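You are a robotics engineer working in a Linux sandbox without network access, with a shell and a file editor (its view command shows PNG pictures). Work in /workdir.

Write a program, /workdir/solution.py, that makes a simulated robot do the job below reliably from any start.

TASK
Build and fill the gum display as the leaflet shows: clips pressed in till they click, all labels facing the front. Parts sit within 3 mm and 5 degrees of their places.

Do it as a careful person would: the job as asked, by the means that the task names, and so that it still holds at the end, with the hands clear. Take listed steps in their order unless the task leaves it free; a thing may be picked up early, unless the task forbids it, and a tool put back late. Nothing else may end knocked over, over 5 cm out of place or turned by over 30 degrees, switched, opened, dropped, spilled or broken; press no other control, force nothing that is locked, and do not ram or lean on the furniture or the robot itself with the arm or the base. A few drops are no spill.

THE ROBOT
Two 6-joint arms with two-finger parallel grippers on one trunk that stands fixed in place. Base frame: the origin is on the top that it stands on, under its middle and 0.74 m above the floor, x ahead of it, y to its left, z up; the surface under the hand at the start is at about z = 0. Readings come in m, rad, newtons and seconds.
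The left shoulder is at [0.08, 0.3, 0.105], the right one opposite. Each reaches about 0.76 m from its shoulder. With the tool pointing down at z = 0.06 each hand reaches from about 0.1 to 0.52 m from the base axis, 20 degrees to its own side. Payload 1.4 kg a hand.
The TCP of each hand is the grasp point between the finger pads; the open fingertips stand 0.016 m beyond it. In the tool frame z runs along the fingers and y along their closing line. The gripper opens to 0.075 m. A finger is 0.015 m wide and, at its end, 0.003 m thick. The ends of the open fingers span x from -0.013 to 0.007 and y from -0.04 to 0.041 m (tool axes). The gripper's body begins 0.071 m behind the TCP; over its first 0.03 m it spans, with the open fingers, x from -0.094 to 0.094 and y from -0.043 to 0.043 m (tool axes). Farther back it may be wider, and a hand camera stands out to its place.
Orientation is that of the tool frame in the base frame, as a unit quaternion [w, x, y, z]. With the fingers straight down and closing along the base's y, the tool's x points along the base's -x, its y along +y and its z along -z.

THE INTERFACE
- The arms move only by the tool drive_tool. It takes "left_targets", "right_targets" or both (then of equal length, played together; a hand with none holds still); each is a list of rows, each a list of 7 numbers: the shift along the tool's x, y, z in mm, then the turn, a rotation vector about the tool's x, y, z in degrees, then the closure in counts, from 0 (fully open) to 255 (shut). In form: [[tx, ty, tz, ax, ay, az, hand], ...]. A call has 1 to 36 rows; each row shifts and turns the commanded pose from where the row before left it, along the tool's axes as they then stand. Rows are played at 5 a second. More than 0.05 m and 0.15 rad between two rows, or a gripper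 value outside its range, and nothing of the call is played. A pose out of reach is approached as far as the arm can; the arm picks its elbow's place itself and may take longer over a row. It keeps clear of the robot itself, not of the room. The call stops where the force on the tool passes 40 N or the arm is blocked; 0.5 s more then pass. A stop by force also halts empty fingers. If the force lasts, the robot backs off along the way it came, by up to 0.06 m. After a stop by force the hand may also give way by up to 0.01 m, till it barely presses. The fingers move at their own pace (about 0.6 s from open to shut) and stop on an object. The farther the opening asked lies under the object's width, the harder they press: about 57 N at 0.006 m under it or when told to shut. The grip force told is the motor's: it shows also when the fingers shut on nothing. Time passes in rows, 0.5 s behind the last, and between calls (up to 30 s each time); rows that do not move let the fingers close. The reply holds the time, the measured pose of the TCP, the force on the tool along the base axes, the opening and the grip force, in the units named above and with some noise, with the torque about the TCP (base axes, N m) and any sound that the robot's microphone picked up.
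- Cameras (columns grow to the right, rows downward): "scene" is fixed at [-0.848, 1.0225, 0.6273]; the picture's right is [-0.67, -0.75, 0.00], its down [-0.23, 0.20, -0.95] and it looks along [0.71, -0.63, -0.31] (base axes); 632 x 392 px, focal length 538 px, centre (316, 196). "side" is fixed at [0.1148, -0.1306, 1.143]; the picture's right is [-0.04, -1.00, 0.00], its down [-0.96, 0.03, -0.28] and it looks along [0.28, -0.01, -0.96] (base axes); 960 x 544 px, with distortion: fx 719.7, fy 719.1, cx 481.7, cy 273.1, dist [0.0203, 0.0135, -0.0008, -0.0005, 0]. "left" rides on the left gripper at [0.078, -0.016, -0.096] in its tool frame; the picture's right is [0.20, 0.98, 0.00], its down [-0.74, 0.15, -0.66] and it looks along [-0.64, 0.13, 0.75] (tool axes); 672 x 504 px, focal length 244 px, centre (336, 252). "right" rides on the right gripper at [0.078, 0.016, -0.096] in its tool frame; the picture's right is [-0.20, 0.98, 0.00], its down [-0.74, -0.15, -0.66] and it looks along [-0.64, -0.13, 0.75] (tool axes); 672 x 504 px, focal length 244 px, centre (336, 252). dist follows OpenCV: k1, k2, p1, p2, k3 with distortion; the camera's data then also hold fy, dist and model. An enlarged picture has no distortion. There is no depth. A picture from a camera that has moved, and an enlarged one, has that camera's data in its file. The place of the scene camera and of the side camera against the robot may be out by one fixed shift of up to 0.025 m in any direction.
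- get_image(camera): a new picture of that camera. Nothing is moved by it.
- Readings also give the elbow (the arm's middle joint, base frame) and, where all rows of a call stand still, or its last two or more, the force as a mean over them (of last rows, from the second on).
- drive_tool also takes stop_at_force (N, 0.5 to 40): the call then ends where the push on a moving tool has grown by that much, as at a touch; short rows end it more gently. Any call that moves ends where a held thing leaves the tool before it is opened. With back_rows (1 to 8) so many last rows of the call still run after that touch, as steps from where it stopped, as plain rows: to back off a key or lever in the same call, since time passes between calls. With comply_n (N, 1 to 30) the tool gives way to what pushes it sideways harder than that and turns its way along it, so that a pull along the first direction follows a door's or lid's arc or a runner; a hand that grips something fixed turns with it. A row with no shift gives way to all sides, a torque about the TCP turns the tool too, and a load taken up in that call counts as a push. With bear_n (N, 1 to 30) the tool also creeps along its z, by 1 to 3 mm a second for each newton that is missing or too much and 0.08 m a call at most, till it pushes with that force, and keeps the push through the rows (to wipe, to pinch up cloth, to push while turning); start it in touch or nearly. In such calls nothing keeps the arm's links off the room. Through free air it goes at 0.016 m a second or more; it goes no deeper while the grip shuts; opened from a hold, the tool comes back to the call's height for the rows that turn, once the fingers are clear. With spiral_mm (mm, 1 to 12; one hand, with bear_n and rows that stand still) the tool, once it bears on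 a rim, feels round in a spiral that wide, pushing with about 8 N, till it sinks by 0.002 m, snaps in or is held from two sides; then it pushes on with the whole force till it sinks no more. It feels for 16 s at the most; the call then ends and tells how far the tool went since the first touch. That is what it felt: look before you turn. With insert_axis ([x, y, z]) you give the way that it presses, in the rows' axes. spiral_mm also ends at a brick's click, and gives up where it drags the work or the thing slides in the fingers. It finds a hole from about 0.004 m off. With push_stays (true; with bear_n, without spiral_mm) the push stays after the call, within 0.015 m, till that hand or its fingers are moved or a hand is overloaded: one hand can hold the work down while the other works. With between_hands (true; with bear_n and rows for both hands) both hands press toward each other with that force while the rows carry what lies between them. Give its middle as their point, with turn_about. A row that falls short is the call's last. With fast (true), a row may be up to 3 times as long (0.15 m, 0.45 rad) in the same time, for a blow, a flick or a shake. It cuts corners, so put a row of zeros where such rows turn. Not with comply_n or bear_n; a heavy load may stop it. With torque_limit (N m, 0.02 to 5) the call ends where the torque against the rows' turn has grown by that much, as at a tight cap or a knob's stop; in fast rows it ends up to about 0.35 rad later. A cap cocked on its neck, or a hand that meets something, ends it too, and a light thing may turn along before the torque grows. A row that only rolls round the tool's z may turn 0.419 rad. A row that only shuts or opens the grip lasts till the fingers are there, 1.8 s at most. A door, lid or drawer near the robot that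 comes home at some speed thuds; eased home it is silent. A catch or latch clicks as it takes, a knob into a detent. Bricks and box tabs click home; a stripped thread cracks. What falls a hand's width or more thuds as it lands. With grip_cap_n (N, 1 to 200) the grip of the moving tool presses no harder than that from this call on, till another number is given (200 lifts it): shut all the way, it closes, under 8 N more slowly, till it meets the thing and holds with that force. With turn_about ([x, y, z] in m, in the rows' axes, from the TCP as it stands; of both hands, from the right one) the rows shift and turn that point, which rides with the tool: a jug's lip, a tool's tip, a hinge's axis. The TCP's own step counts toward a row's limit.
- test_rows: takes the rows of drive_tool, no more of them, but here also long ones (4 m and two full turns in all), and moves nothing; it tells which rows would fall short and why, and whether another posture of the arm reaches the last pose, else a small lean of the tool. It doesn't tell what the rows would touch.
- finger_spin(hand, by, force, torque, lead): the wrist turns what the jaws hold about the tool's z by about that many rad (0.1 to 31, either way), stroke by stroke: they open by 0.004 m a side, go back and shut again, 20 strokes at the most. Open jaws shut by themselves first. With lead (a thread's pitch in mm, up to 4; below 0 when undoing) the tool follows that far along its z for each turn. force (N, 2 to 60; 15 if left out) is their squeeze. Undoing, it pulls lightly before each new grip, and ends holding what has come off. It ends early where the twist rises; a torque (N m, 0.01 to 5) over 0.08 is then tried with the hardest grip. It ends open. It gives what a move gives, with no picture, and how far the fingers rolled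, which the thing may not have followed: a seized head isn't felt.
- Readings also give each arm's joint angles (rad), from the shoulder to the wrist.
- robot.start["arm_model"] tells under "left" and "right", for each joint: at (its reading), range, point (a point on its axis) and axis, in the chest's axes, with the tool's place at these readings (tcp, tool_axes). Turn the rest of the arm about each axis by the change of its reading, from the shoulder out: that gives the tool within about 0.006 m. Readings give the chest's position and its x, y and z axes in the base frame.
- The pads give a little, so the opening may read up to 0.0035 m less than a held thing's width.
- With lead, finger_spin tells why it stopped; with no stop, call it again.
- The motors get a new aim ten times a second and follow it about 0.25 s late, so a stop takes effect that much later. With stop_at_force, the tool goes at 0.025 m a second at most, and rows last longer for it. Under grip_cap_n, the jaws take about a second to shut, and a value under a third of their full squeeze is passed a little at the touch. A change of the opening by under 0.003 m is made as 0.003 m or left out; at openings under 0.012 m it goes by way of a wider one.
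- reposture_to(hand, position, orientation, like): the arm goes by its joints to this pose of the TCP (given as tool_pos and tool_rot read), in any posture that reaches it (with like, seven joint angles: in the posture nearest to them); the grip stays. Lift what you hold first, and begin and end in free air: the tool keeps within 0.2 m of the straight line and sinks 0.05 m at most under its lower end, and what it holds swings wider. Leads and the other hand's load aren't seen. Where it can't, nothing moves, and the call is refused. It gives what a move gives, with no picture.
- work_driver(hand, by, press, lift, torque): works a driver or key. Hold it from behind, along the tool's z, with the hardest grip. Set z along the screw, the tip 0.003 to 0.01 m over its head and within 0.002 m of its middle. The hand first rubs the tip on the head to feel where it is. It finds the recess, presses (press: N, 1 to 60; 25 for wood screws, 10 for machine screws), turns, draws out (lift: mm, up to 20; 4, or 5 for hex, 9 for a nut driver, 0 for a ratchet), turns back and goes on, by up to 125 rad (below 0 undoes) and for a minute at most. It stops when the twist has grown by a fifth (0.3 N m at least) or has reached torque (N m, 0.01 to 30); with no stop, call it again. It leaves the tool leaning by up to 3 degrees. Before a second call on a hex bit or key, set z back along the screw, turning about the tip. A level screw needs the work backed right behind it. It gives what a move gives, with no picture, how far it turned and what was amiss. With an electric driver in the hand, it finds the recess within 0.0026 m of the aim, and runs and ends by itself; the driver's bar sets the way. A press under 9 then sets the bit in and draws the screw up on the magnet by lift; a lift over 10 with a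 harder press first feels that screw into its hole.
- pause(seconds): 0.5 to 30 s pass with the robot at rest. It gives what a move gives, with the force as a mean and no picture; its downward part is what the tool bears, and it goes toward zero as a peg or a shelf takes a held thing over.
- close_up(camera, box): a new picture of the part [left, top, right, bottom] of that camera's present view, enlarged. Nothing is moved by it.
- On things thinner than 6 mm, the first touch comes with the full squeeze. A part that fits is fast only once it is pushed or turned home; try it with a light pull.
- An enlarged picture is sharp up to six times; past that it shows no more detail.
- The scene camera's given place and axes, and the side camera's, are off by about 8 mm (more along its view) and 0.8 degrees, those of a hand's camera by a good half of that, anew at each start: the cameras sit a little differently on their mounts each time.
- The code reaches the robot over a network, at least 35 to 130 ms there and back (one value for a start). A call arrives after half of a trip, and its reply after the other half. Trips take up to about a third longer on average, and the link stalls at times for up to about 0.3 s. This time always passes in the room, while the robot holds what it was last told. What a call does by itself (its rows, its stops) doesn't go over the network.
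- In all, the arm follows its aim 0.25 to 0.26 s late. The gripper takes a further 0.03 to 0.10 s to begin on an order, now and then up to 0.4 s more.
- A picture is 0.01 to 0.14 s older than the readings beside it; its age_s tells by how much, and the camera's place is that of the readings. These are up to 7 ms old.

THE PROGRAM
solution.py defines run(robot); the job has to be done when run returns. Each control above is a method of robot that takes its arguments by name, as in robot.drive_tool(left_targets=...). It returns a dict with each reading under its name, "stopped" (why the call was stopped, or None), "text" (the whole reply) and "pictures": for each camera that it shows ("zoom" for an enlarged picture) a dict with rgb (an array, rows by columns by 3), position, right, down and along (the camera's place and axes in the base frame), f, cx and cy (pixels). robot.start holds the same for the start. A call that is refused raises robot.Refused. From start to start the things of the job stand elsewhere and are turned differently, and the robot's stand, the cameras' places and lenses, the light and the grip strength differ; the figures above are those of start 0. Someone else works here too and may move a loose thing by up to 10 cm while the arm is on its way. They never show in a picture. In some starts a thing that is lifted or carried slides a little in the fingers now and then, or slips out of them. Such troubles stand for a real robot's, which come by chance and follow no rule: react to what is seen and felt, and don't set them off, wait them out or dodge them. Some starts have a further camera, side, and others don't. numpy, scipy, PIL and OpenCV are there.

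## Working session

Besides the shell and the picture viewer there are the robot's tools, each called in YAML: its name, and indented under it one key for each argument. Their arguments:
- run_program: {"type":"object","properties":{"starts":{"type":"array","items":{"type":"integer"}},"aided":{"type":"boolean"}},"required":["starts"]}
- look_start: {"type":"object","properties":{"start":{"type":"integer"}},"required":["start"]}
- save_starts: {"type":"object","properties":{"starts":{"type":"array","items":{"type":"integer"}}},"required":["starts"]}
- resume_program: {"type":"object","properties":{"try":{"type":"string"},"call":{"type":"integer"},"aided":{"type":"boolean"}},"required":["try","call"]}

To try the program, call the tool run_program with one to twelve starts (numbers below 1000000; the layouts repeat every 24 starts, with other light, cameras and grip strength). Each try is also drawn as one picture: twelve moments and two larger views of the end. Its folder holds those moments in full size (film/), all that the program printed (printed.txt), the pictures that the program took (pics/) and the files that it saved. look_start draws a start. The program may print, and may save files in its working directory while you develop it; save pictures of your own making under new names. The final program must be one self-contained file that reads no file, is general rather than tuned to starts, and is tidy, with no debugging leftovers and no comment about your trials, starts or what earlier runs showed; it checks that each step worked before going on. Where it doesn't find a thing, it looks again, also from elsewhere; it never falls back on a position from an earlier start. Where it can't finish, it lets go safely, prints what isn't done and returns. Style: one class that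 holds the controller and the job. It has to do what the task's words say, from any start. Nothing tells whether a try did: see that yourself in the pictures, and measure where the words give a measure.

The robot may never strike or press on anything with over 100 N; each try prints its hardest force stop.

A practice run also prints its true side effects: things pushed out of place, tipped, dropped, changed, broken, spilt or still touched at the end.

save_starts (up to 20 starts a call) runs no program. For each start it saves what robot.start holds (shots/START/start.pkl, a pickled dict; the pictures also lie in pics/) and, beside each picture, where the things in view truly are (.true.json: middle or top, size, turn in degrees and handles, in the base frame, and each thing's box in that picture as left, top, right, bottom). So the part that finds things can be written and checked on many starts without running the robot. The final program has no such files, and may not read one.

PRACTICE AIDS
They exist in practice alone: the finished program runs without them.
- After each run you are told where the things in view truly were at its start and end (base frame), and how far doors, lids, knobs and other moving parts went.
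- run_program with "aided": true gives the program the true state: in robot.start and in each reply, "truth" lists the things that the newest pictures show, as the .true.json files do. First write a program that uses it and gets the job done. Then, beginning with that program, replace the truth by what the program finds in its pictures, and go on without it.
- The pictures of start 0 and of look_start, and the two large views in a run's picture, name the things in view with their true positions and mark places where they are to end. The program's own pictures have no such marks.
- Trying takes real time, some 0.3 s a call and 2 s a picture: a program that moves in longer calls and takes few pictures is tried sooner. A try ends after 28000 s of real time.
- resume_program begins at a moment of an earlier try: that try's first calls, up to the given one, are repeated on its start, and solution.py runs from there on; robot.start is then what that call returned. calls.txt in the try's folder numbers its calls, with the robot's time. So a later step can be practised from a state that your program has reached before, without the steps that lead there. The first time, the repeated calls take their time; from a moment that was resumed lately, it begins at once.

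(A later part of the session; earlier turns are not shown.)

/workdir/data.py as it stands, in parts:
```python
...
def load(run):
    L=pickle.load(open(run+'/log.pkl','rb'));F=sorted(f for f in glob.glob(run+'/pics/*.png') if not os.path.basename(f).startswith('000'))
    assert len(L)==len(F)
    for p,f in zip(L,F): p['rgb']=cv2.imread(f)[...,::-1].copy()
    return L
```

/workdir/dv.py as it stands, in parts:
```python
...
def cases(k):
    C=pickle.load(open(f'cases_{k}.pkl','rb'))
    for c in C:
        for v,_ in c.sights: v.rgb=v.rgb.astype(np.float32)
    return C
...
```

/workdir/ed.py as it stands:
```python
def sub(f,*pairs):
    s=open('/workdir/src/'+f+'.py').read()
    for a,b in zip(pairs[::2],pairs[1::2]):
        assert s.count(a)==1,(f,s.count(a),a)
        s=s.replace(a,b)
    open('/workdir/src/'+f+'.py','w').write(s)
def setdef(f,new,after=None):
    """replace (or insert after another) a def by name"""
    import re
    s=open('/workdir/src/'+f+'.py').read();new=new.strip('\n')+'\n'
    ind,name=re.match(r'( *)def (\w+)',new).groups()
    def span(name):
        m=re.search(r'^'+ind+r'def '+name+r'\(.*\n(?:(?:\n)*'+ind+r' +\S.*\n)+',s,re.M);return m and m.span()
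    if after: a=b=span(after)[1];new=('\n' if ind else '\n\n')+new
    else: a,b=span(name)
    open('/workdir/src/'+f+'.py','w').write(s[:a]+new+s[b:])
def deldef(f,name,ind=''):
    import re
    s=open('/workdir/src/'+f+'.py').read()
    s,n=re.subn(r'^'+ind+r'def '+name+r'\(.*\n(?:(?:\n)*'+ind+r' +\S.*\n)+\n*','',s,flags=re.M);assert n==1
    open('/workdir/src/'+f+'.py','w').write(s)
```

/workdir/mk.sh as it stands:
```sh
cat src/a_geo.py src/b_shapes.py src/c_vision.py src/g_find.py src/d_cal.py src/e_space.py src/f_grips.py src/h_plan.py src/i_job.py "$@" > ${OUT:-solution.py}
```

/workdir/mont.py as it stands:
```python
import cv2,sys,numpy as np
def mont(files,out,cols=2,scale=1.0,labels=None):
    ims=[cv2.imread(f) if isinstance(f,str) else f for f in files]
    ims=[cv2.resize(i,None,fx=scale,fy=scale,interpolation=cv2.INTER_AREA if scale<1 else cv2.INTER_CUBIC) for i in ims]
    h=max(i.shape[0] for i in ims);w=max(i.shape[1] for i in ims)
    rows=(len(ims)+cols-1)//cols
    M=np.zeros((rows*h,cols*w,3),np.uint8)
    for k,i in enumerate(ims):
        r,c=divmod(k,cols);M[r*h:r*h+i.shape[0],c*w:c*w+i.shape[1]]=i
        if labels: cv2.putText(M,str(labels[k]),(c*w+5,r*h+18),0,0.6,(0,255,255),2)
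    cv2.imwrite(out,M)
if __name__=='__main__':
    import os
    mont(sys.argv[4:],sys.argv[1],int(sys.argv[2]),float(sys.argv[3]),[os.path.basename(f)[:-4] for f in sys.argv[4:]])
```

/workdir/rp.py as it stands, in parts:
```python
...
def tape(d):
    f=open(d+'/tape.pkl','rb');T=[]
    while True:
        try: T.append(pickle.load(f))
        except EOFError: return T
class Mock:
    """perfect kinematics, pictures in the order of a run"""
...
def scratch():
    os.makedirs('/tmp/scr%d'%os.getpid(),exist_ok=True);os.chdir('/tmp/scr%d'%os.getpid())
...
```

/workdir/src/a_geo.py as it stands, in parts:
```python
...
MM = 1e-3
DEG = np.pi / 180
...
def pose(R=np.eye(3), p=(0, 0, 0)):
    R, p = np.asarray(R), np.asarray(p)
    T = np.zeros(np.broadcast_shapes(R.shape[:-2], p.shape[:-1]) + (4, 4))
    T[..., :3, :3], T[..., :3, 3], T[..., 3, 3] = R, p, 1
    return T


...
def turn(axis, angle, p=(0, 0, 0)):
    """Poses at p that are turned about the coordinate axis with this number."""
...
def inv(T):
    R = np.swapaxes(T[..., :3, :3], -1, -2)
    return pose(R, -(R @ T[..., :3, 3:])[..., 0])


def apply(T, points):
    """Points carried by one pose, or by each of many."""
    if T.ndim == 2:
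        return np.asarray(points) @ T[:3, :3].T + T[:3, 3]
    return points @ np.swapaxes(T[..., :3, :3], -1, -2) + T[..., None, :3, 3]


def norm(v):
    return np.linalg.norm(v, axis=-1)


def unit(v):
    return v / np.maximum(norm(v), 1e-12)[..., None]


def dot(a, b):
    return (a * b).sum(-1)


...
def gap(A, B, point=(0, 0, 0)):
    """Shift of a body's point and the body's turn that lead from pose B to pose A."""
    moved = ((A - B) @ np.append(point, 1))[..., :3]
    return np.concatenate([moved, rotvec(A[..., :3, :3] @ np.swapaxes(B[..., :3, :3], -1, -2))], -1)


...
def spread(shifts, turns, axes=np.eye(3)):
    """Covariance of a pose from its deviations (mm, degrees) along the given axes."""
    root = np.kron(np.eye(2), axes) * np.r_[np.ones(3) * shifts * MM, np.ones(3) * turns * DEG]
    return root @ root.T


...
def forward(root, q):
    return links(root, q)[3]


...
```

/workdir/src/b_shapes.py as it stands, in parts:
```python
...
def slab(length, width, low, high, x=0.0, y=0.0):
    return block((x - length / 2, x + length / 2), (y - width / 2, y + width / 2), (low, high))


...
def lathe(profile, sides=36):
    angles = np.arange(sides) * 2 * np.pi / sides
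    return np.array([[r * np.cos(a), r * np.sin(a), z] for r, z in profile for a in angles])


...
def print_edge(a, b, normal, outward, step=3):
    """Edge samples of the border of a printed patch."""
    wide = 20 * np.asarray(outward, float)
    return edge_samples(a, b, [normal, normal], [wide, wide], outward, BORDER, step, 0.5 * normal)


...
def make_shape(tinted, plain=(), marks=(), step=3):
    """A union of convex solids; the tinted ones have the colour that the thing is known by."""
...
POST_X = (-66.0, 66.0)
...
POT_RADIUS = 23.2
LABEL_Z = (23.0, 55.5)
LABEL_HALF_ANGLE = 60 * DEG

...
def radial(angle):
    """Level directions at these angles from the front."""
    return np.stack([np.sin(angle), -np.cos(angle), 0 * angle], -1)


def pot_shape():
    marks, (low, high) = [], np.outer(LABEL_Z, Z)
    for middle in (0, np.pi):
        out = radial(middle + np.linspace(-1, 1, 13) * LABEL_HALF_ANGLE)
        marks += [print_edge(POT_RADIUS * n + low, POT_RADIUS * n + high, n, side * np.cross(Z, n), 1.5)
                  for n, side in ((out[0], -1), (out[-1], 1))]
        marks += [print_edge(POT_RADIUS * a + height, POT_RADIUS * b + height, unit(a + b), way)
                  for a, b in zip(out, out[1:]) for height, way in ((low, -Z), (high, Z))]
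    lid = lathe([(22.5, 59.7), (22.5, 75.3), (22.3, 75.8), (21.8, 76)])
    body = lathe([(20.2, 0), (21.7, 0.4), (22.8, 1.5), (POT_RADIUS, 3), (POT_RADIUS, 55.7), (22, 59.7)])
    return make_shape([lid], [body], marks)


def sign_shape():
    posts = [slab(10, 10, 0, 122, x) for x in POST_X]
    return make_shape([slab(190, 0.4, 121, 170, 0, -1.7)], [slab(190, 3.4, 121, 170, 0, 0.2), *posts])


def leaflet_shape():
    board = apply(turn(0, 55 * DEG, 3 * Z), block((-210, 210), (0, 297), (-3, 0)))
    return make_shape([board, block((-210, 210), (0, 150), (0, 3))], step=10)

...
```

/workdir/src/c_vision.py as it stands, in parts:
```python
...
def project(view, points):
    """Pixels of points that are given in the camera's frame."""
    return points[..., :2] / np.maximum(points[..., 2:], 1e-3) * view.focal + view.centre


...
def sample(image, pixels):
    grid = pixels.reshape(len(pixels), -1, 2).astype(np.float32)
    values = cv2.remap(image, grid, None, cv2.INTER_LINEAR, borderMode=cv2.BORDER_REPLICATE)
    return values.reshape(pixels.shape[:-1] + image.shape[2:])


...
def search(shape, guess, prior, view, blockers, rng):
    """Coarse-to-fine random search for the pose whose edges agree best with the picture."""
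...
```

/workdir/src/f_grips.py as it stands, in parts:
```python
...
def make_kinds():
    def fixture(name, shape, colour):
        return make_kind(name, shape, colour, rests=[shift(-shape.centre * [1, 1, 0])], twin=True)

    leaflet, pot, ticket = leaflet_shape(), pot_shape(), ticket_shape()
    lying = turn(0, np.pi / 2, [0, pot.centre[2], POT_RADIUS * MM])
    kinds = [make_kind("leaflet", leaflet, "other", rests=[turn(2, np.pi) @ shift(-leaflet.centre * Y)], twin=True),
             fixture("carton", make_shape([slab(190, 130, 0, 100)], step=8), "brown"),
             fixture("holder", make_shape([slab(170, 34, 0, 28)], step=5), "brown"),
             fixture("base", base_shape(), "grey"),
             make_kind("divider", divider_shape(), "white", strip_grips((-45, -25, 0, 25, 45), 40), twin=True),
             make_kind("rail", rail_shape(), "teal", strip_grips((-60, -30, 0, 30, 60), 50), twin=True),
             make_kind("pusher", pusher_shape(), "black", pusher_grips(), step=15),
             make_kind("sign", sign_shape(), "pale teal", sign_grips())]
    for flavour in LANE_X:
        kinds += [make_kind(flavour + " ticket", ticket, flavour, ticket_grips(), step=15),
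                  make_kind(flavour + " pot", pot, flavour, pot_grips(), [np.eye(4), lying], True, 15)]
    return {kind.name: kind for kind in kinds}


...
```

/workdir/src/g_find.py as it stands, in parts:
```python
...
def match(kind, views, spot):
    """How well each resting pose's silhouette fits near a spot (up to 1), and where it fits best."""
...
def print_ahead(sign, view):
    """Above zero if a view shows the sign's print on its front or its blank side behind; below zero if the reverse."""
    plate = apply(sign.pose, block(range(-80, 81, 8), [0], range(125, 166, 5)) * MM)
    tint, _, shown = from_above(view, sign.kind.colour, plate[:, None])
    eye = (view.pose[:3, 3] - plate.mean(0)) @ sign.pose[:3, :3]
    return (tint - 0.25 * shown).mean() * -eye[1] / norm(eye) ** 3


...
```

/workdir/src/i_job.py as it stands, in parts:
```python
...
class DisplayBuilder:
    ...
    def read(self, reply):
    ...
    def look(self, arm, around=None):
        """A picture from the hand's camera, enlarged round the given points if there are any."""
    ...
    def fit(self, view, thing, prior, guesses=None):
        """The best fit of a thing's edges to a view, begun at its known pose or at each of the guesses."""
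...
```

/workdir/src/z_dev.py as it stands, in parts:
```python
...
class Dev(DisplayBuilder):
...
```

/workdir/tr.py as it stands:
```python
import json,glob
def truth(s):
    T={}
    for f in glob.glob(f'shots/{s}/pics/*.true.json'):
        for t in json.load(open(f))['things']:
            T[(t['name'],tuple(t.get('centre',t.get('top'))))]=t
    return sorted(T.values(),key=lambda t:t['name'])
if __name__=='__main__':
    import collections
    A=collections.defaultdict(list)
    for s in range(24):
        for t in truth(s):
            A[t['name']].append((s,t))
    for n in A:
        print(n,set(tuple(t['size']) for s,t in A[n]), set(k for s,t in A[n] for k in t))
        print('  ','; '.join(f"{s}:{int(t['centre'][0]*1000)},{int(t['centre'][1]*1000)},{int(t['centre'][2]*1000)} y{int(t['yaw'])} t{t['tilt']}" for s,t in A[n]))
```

View /workdir/v/a.png

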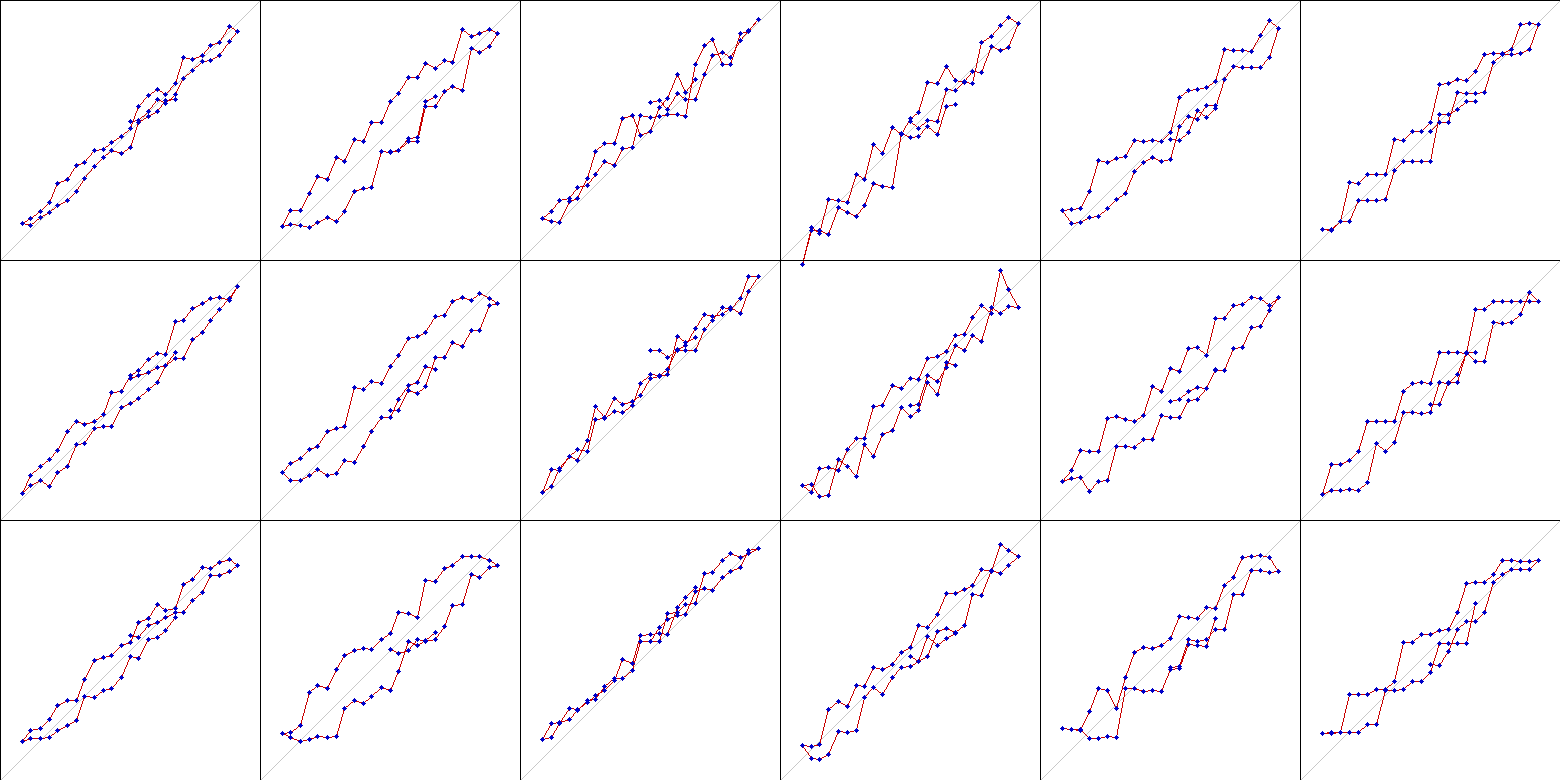

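```bash
cd /workdir && cat > t1.py <<'E'
exec(open('/workdir/rp.py').read())
L=pickle.load(open(f'runs/020_start0/id.pkl','rb'))
S=[l for l in L if l[0]=='stair'];F=lambda q:forward(np.eye(4),q)
for a,b in list(zip(S,S[1:]))[13:34]: print((gap(F(b[1]),F(a[1]))*U).round(2) if a is S[13] else '',(gap(F(b[2]),F(a[2]))*U).round(2),'lag',(gap(F(b[1]),F(b[2]))*U).round(2),((b[2]-a[2])/DEG).round(2))
E
python t1.py
```

```text
[ 1.07 -0.24  1.42  0.17 -0.31  0.03] [ 0.8  -0.6   0.5   0.25 -0.13 -0.14] lag [ 0.98  0.51  1.11  0.08 -0.33  0.25] [-0.21 -0.05 -0.03 -0.11 -0.21 -0.  ]
 [ 2.1   0.7   2.4   0.24 -0.5   0.34] lag [-0.06 -0.44  0.14  0.02 -0.13 -0.06] [-0.04 -0.05 -0.4  -0.14 -0.2  -0.34]
 [ 0.6  -0.8  -0.5  -0.03  0.01 -0.08] lag [ 0.4   0.11  2.08  0.21 -0.45  0.05] [-0.13  0.1  -0.01 -0.07  0.01 -0.05]
 [ 0.9  -0.1   1.5   0.19 -0.64 -0.05] lag [ 0.56 -0.04  2.03  0.19 -0.13  0.13] [-0.05 -0.44  0.33 -0.56 -0.   -0.  ]
 [ 0.2   0.2   0.2  -0.   -0.03  0.03] lag [ 1.41 -0.51  3.29  0.36 -0.41  0.14] [ 0.03  0.03 -0.08  0.02  0.01 -0.  ]
 [ 1.2 -1.   1.9  0.4 -0.2  0. ] lag [ 1.26  0.23  2.85  0.13 -0.51  0.17] [-0.35 -0.1  -0.26  0.02 -0.42 -0.22]
 [ 2.2  -0.2   3.    0.15 -0.4   0.  ] lag [ 0.1   0.15  1.32  0.14 -0.43  0.2 ] [-0.14  0.07 -0.7   0.19 -0.08 -0.12]
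 [ 0.6   0.7   1.2   0.13 -0.36  0.06] lag [ 0.53 -0.83  1.61  0.17 -0.39  0.17] [ 0.06 -0.19  0.03 -0.23 -0.03  0.01]
 [ 0.1  -0.6   0.   -0.01  0.01 -0.03] lag [ 1.46 -0.51  3.1   0.35 -0.71  0.24] [-0.09 -0.    0.    0.01 -0.01 -0.05]
 [ 1.8  -0.2   1.8   0.26 -0.58 -0.1 ] lag [ 0.68 -0.6   2.79  0.24 -0.45  0.38] [-0.14 -0.21 -0.02 -0.4  -0.1  -0.  ]
 [ 0.5  -0.9   0.8   0.27 -0.08  0.36] lag [ 1.2   0.    3.5   0.13 -0.69  0.05] [-0.29 -0.11 -0.02 -0.08 -0.46 -0.51]
 [ 0.8  -0.3   1.9   0.19 -0.43  0.04] lag [ 1.41 -0.    3.11  0.09 -0.57  0.05] [-0.11 -0.28  0.02 -0.22 -0.12 -0.11]
 [ 1.4  -0.2   2.2   0.08 -0.32 -0.08] lag [ 1.02 -0.11  2.44  0.17 -0.57  0.17] [-0.08 -0.01 -0.42  0.1   0.01 -0.  ]
 [ 1.5  -0.3   2.    0.13 -0.58  0.02] lag [ 0.52 -0.12  1.97  0.19 -0.3   0.19] [-0.09 -0.25 -0.01 -0.35 -0.01 -0.11]
 [ 0.4   0.    0.9   0.02 -0.07 -0.02] lag [ 1.11 -0.44  2.61  0.33 -0.55  0.24] [-0.01  0.03 -0.22  0.12  0.    0.  ]
 [ 1.6  -0.4   2.1   0.19 -0.63  0.35] lag [ 0.5  -0.37  2.06  0.29 -0.23 -0.07] [-0.16 -0.3   0.06 -0.46 -0.21 -0.46]
 [ 0.5  -0.1   0.5   0.04 -0.04 -0.04] lag [ 0.98 -0.6   3.11  0.4  -0.51  0.01] [-0.05  0.06 -0.18  0.07 -0.03  0.01]
 [ 2.2  -0.6   3.1   0.26 -0.78 -0.16] lag [-0.25 -0.33  1.58  0.29 -0.06  0.22] [-0.19 -0.29 -0.15 -0.38 -0.05 -0.  ]
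 [ 0.1  -0.5  -0.1  -0.08  0.03  0.05] lag [ 0.62 -0.17  3.25  0.52 -0.41  0.2 ] [-0.05  0.03 -0.03  0.03  0.02 -0.12]
 [ 0.5  -0.5   2.2   0.46 -0.24 -0.1 ] lag [ 1.08 -0.02  2.63  0.2  -0.49  0.34] [-0.26 -0.22 -0.14  0.01 -0.41  0.01]
 [ 1.8  -0.1   2.2   0.16 -0.65  0.45] lag [ 0.24 -0.27  2.02  0.19 -0.16 -0.07] [-0.12 -0.23 -0.03 -0.45 -0.23 -0.52]
```

```bash
cd /workdir && cat >> rp.py <<'E'
def run_view(d,n,D=None):
    """the view taken at call n of a run"""
    T=tape(d) if not hasattr(run_view,'c') or run_view.c[0]!=d else run_view.c[1];run_view.c=d,T
    files=[f for f in sorted(glob.glob(d+'/pics/*.png'),key=lambda f:int(os.path.basename(f).split('_')[0])) if '/000_' not in f]
    calls=[i for i,t in enumerate(T) if t[0] in('get_image','close_up')];r=[t[2] for t in T[:n] if 'left_opening' in t[2]][-1]
    D.read(r);D.robot.robot.files=[files[calls.index(n)]];arm=D.arms[T[n][1]['camera']];return D.look(arm)
def run_dev(d):
    scratch();D=Dev(Mock(None,0));arms,G,B=pickle.load(open(d+'/sight.pkl','rb'))
    for h,a in arms.items(): vars(D.arms[h]).update(vars(a))
    D.things=[Record(kind=D.kinds[n],pose=T) for n,T in pickle.load(open(d+'/stock0.pkl','rb'))];D.base=D.things[0];return D
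E
sed -i "s#f'shots/#f'/workdir/shots/#" tr.py
cat > t1.py <<'E'
exec(open('/workdir/rp.py').read())
import re
ims=[];cases=[]
for s in (0,18):
    d='/workdir/runs/019_start%d'%s;D=run_dev(d);L=open(d+'/log.txt').read().split('\n')
    for i,l in enumerate(L):
        m=re.match(r'(\d+) \S+ +fit . (\w+ pot)',l)
        if m and 'plan' in L[i-1] and 'plan' in L[i+1]:
            n=int(m[1]);x,y=map(int,re.search(r'\((-?\d+),(-?\d+)',L[i+1]).groups())
            t=min([t for t in truth(s) if 'pot' in t['name']],key=lambda t:norm(np.array(t['centre'][:2])*1e3-[x,y]))
            if norm(np.array(t['centre'][:2])*1e3-[x,y])>12: continue
            v=run_view(d,n,D);th=Record(kind=D.kinds[m[2]],pose=turn(2,t['yaw']*DEG,[x*MM,y*MM,0]));D.things=[th];f=D.fit(v,th,spread(3,.3))
            T=f.pose@turn(2,t['yaw']*DEG-np.arctan2(f.pose[1,0],f.pose[0,0]));cases.append((s,n,m[2],T))
            A,Zs=np.meshgrid(np.arange(-180,180,.5)*DEG,np.arange(76,0,-.4));P=(radial(A)*POT_RADIUS+Zs[...,None]*Z)*MM
            im=sample(v.rgb[...,::-1],project(v,apply(inv(v.pose)@T,P)))*(dot(radial(A),apply(inv(T),v.pose[:3,3])-P)>0)[...,None]
            im=np.uint8(im)
            for a in range(-180,180,30): im[-14:,(a+180)*2]=(0,0,255);im[60:130:3,(a+180)*2]=(0,0,255)
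            ims.append(im)
ims=ims[:10];cv2.imwrite('/workdir/v/a.png',np.hstack([np.vstack(ims[:5]),np.vstack(ims[5:])]));pickle.dump(cases,open('/workdir/cases_pot2.pkl','wb'))
E
python t1.py
```

```text
(no output)
```

View /workdir/v/a.png

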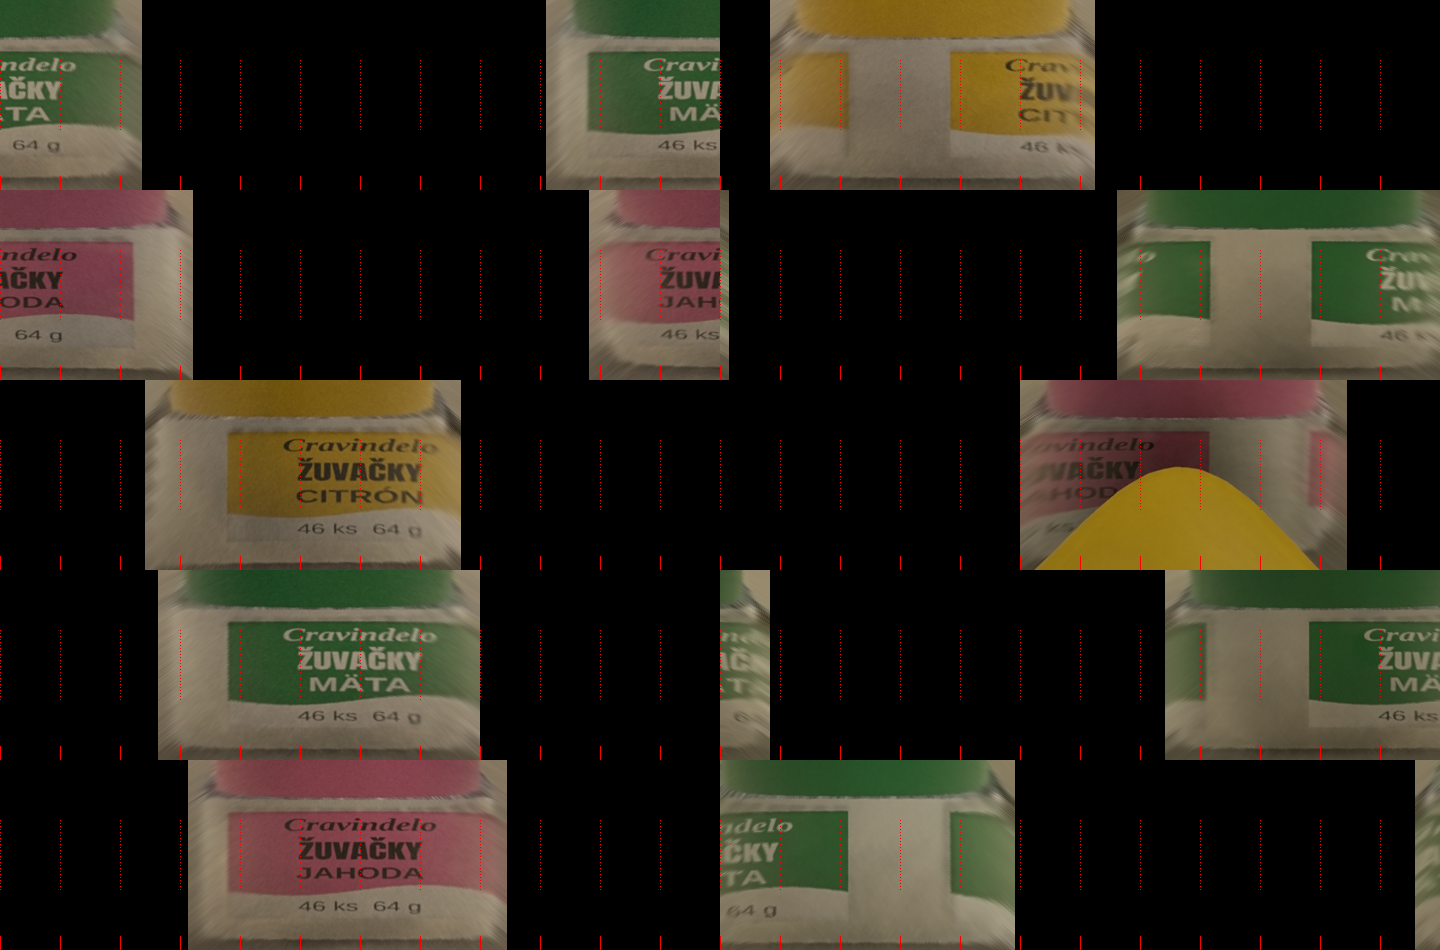

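```bash
cd /workdir && grep -n "ticket" runs/019_start0/log.txt | grep fit | head -8 | cut -c1-100; cat > t1.py <<'E'
exec(open('/workdir/rp.py').read())
ims=[]
for s,n in ((0,703),(18,783)):
    d='/workdir/runs/019_start%d'%s;D=run_dev(d);v=run_view(d,n,D);th=[t for t in D.things if t.kind.name=='sign'][0];f=D.fit(v,th,spread(3,.5))
    A,Zs=np.meshgrid(np.arange(-105,105,.3),np.arange(180,20,-.3));P=np.stack([A,np.where(Zs>108,-1.9,-5),Zs],-1)*MM
    im=np.uint8(sample(v.rgb[...,::-1],project(v,apply(inv(v.pose)@f.pose,P))))
    for z in range(30,180,10): im[round((180-z)/.3),::6]=(0,0,255);cv2.putText(im,str(z),(0,round((180-z)/.3)),0,.4,(0,255,255))
    ims.append(im)
R='/workdir/runs/019_start0/';F=sorted(glob.glob(R+'fit_*ticket.jpg'))
b=[cv2.resize(cv2.imread(f),(350,262),interpolation=cv2.INTER_AREA) for f in (F[0],F[3],F[8])]+[cv2.resize(cv2.imread(R+'fit_0340_rail.jpg')[330:460,0:173],(350,262),interpolation=cv2.INTER_CUBIC)]
cv2.imwrite('/workdir/v/a.png',np.vstack([np.hstack(ims),np.hstack(b)]))
E
python t1.py
```

```text
253:391 573s    fit r mint ticket q0.86 [ 0.2 -0.8  0.4  2.5  0.8 -1.6] sd [0.2 0.2 0.4 0.6 0.6 0.3]
256:393 577s    fit r mint ticket q0.89 [ 0.7 -1.8  1.7 -1.6 -0.8  0.2] sd [0.4 0.1 0.1 0.3 0.1 0.2]
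259:401 584s    fit r mint ticket q0.90 [0.2 0.8 0.3 2.3 0.7 0.7] sd [0.8 0.2 0.1 0.3 0.2 0.5]
262:404 593s    fit l mint ticket q0.83 [-0.9 -1.8  0.8 -0.6  0.8  0.1] sd [0.2 0.7 0.3 0.3 0.2 0.2]
265:414 604s    fit l mint ticket q0.84 [ 0.6  1.   0.2 -0.8  1.4 -1.2] sd [0.3 0.8 0.2 0.5 0.3 0.3]
267:417 608s    fit l mint ticket q0.85 [ 0.2  0.2 -0.6  1.6  0.4  0.2] sd [0.2 0.5 0.5 0.3 0.3 0.2]
272:426 617s    fit l mint ticket q0.78 [-0.6  0.4  0.2  0.5  0.3  0.3] sd [0.2 0.5 0.5 0.3 0.3 0.2]
282:441 634s    fit l strawberry ticket q0.85 [ -0.8  -0.8  -0.3 117.3 130.1 -34.6] sd [0.2 0.3 0.5 
```

View /workdir/v/a.png

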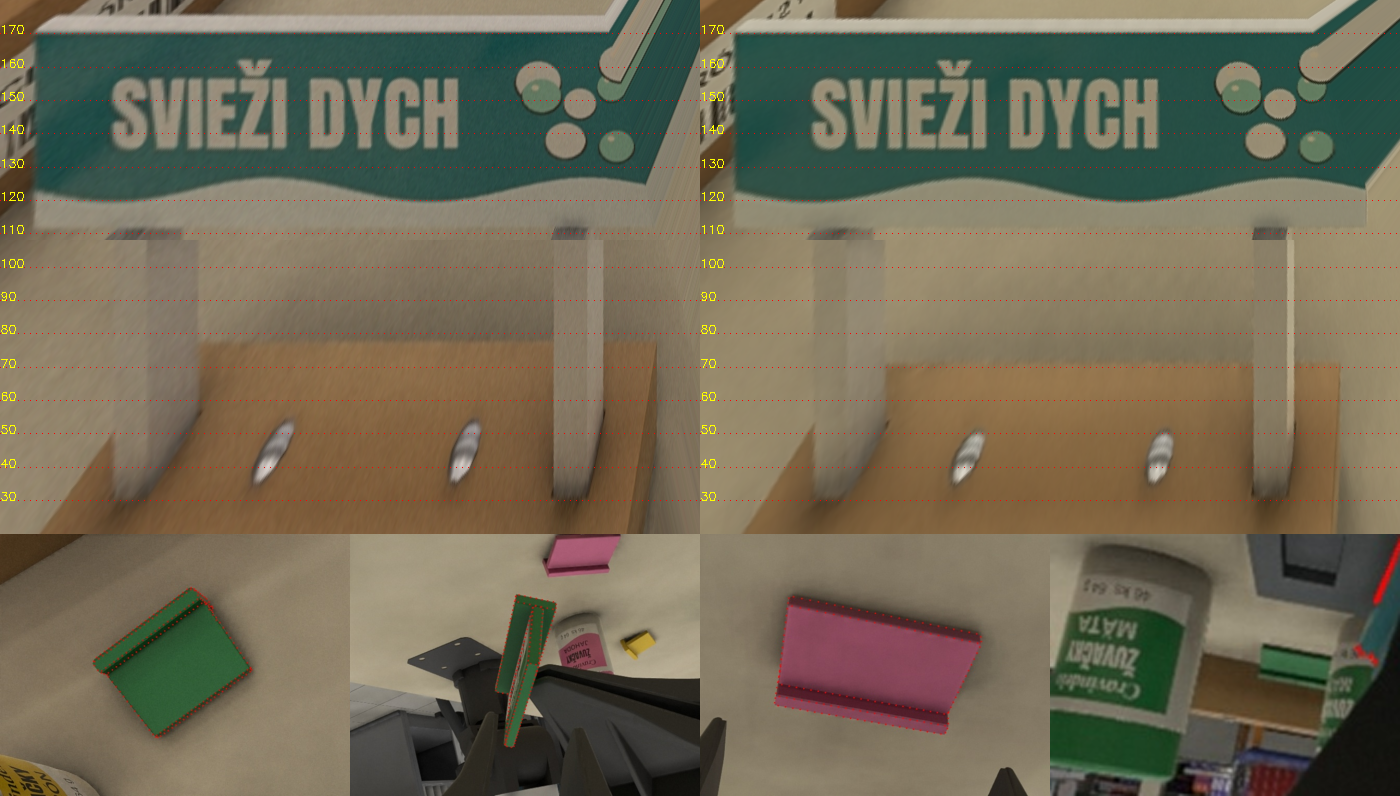

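```bash
cd /workdir && python - <<'E'
from ed import *
sub('b_shapes','LABEL_Z = (23.0, 55.5)','LABEL_Z = (24.0, 55.2)','LABEL_HALF_ANGLE = 60 * DEG','LABEL_HALF_ANGLE = 65.3 * DEG')
setdef('b_shapes','''
def pot_shape():
    marks, across = [], np.linspace(-1, 1, 15)
    for middle in (0, np.pi):
        out = radial(middle + across * LABEL_HALF_ANGLE)
        low = POT_RADIUS * out + np.outer(LABEL_Z[0] + 2 * np.sin(np.pi * across), Z)
        high = POT_RADIUS * out + LABEL_Z[1] * Z
        marks += [print_edge(low[k], high[k], out[k], across[k] * np.cross(Z, out[k]), 1.5) for k in (0, -1)]
        marks += [print_edge(line[k], line[k + 1], unit(out[k] + out[k + 1]), way)
                  for k in range(14) for line, way in ((low, -Z), (high, Z))]
    lid = lathe([(22.5, 59.7), (22.5, 75.3), (22.3, 75.8), (21.8, 76)])
    body = lathe([(20.2, 0), (21.7, 0.4), (22.8, 1.5), (POT_RADIUS, 3), (POT_RADIUS, 55.7), (22, 59.7)])
    return make_shape([lid], [body], marks)
''')
setdef('b_shapes','''
def sign_shape():
    posts = [slab(10, 10, 0, 112, x) for x in POST_X]
    xs = np.linspace(-95, 95, 41)
    wave = np.c_[xs, np.full(41, -2.0), 123.2 - 3.3 * np.sin(xs * 2 * np.pi / 95)]
    marks = [print_edge(a, b, -Y, -Z) for a, b in zip(wave, wave[1:])]
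    return make_shape([slab(190, 0.4, 112, 170, 0, -1.8)], [slab(190, 3.6, 112, 170, 0, 0.2), *posts], marks)
''')
sub('f_grips','slab(170, 34, 0, 28)','slab(170, 34, 0, 34)')
sub('g_find','range(125, 166, 5)','range(128, 169, 5)')
E
sh mk.sh src/z_dev.py src/r_survey.py; cat src/r_survey.py
```

```text
def run(robot):
    s=Dev(robot);s.prepare();s.p('cpu',time.time()-s.t0-s.robot.wait)
```

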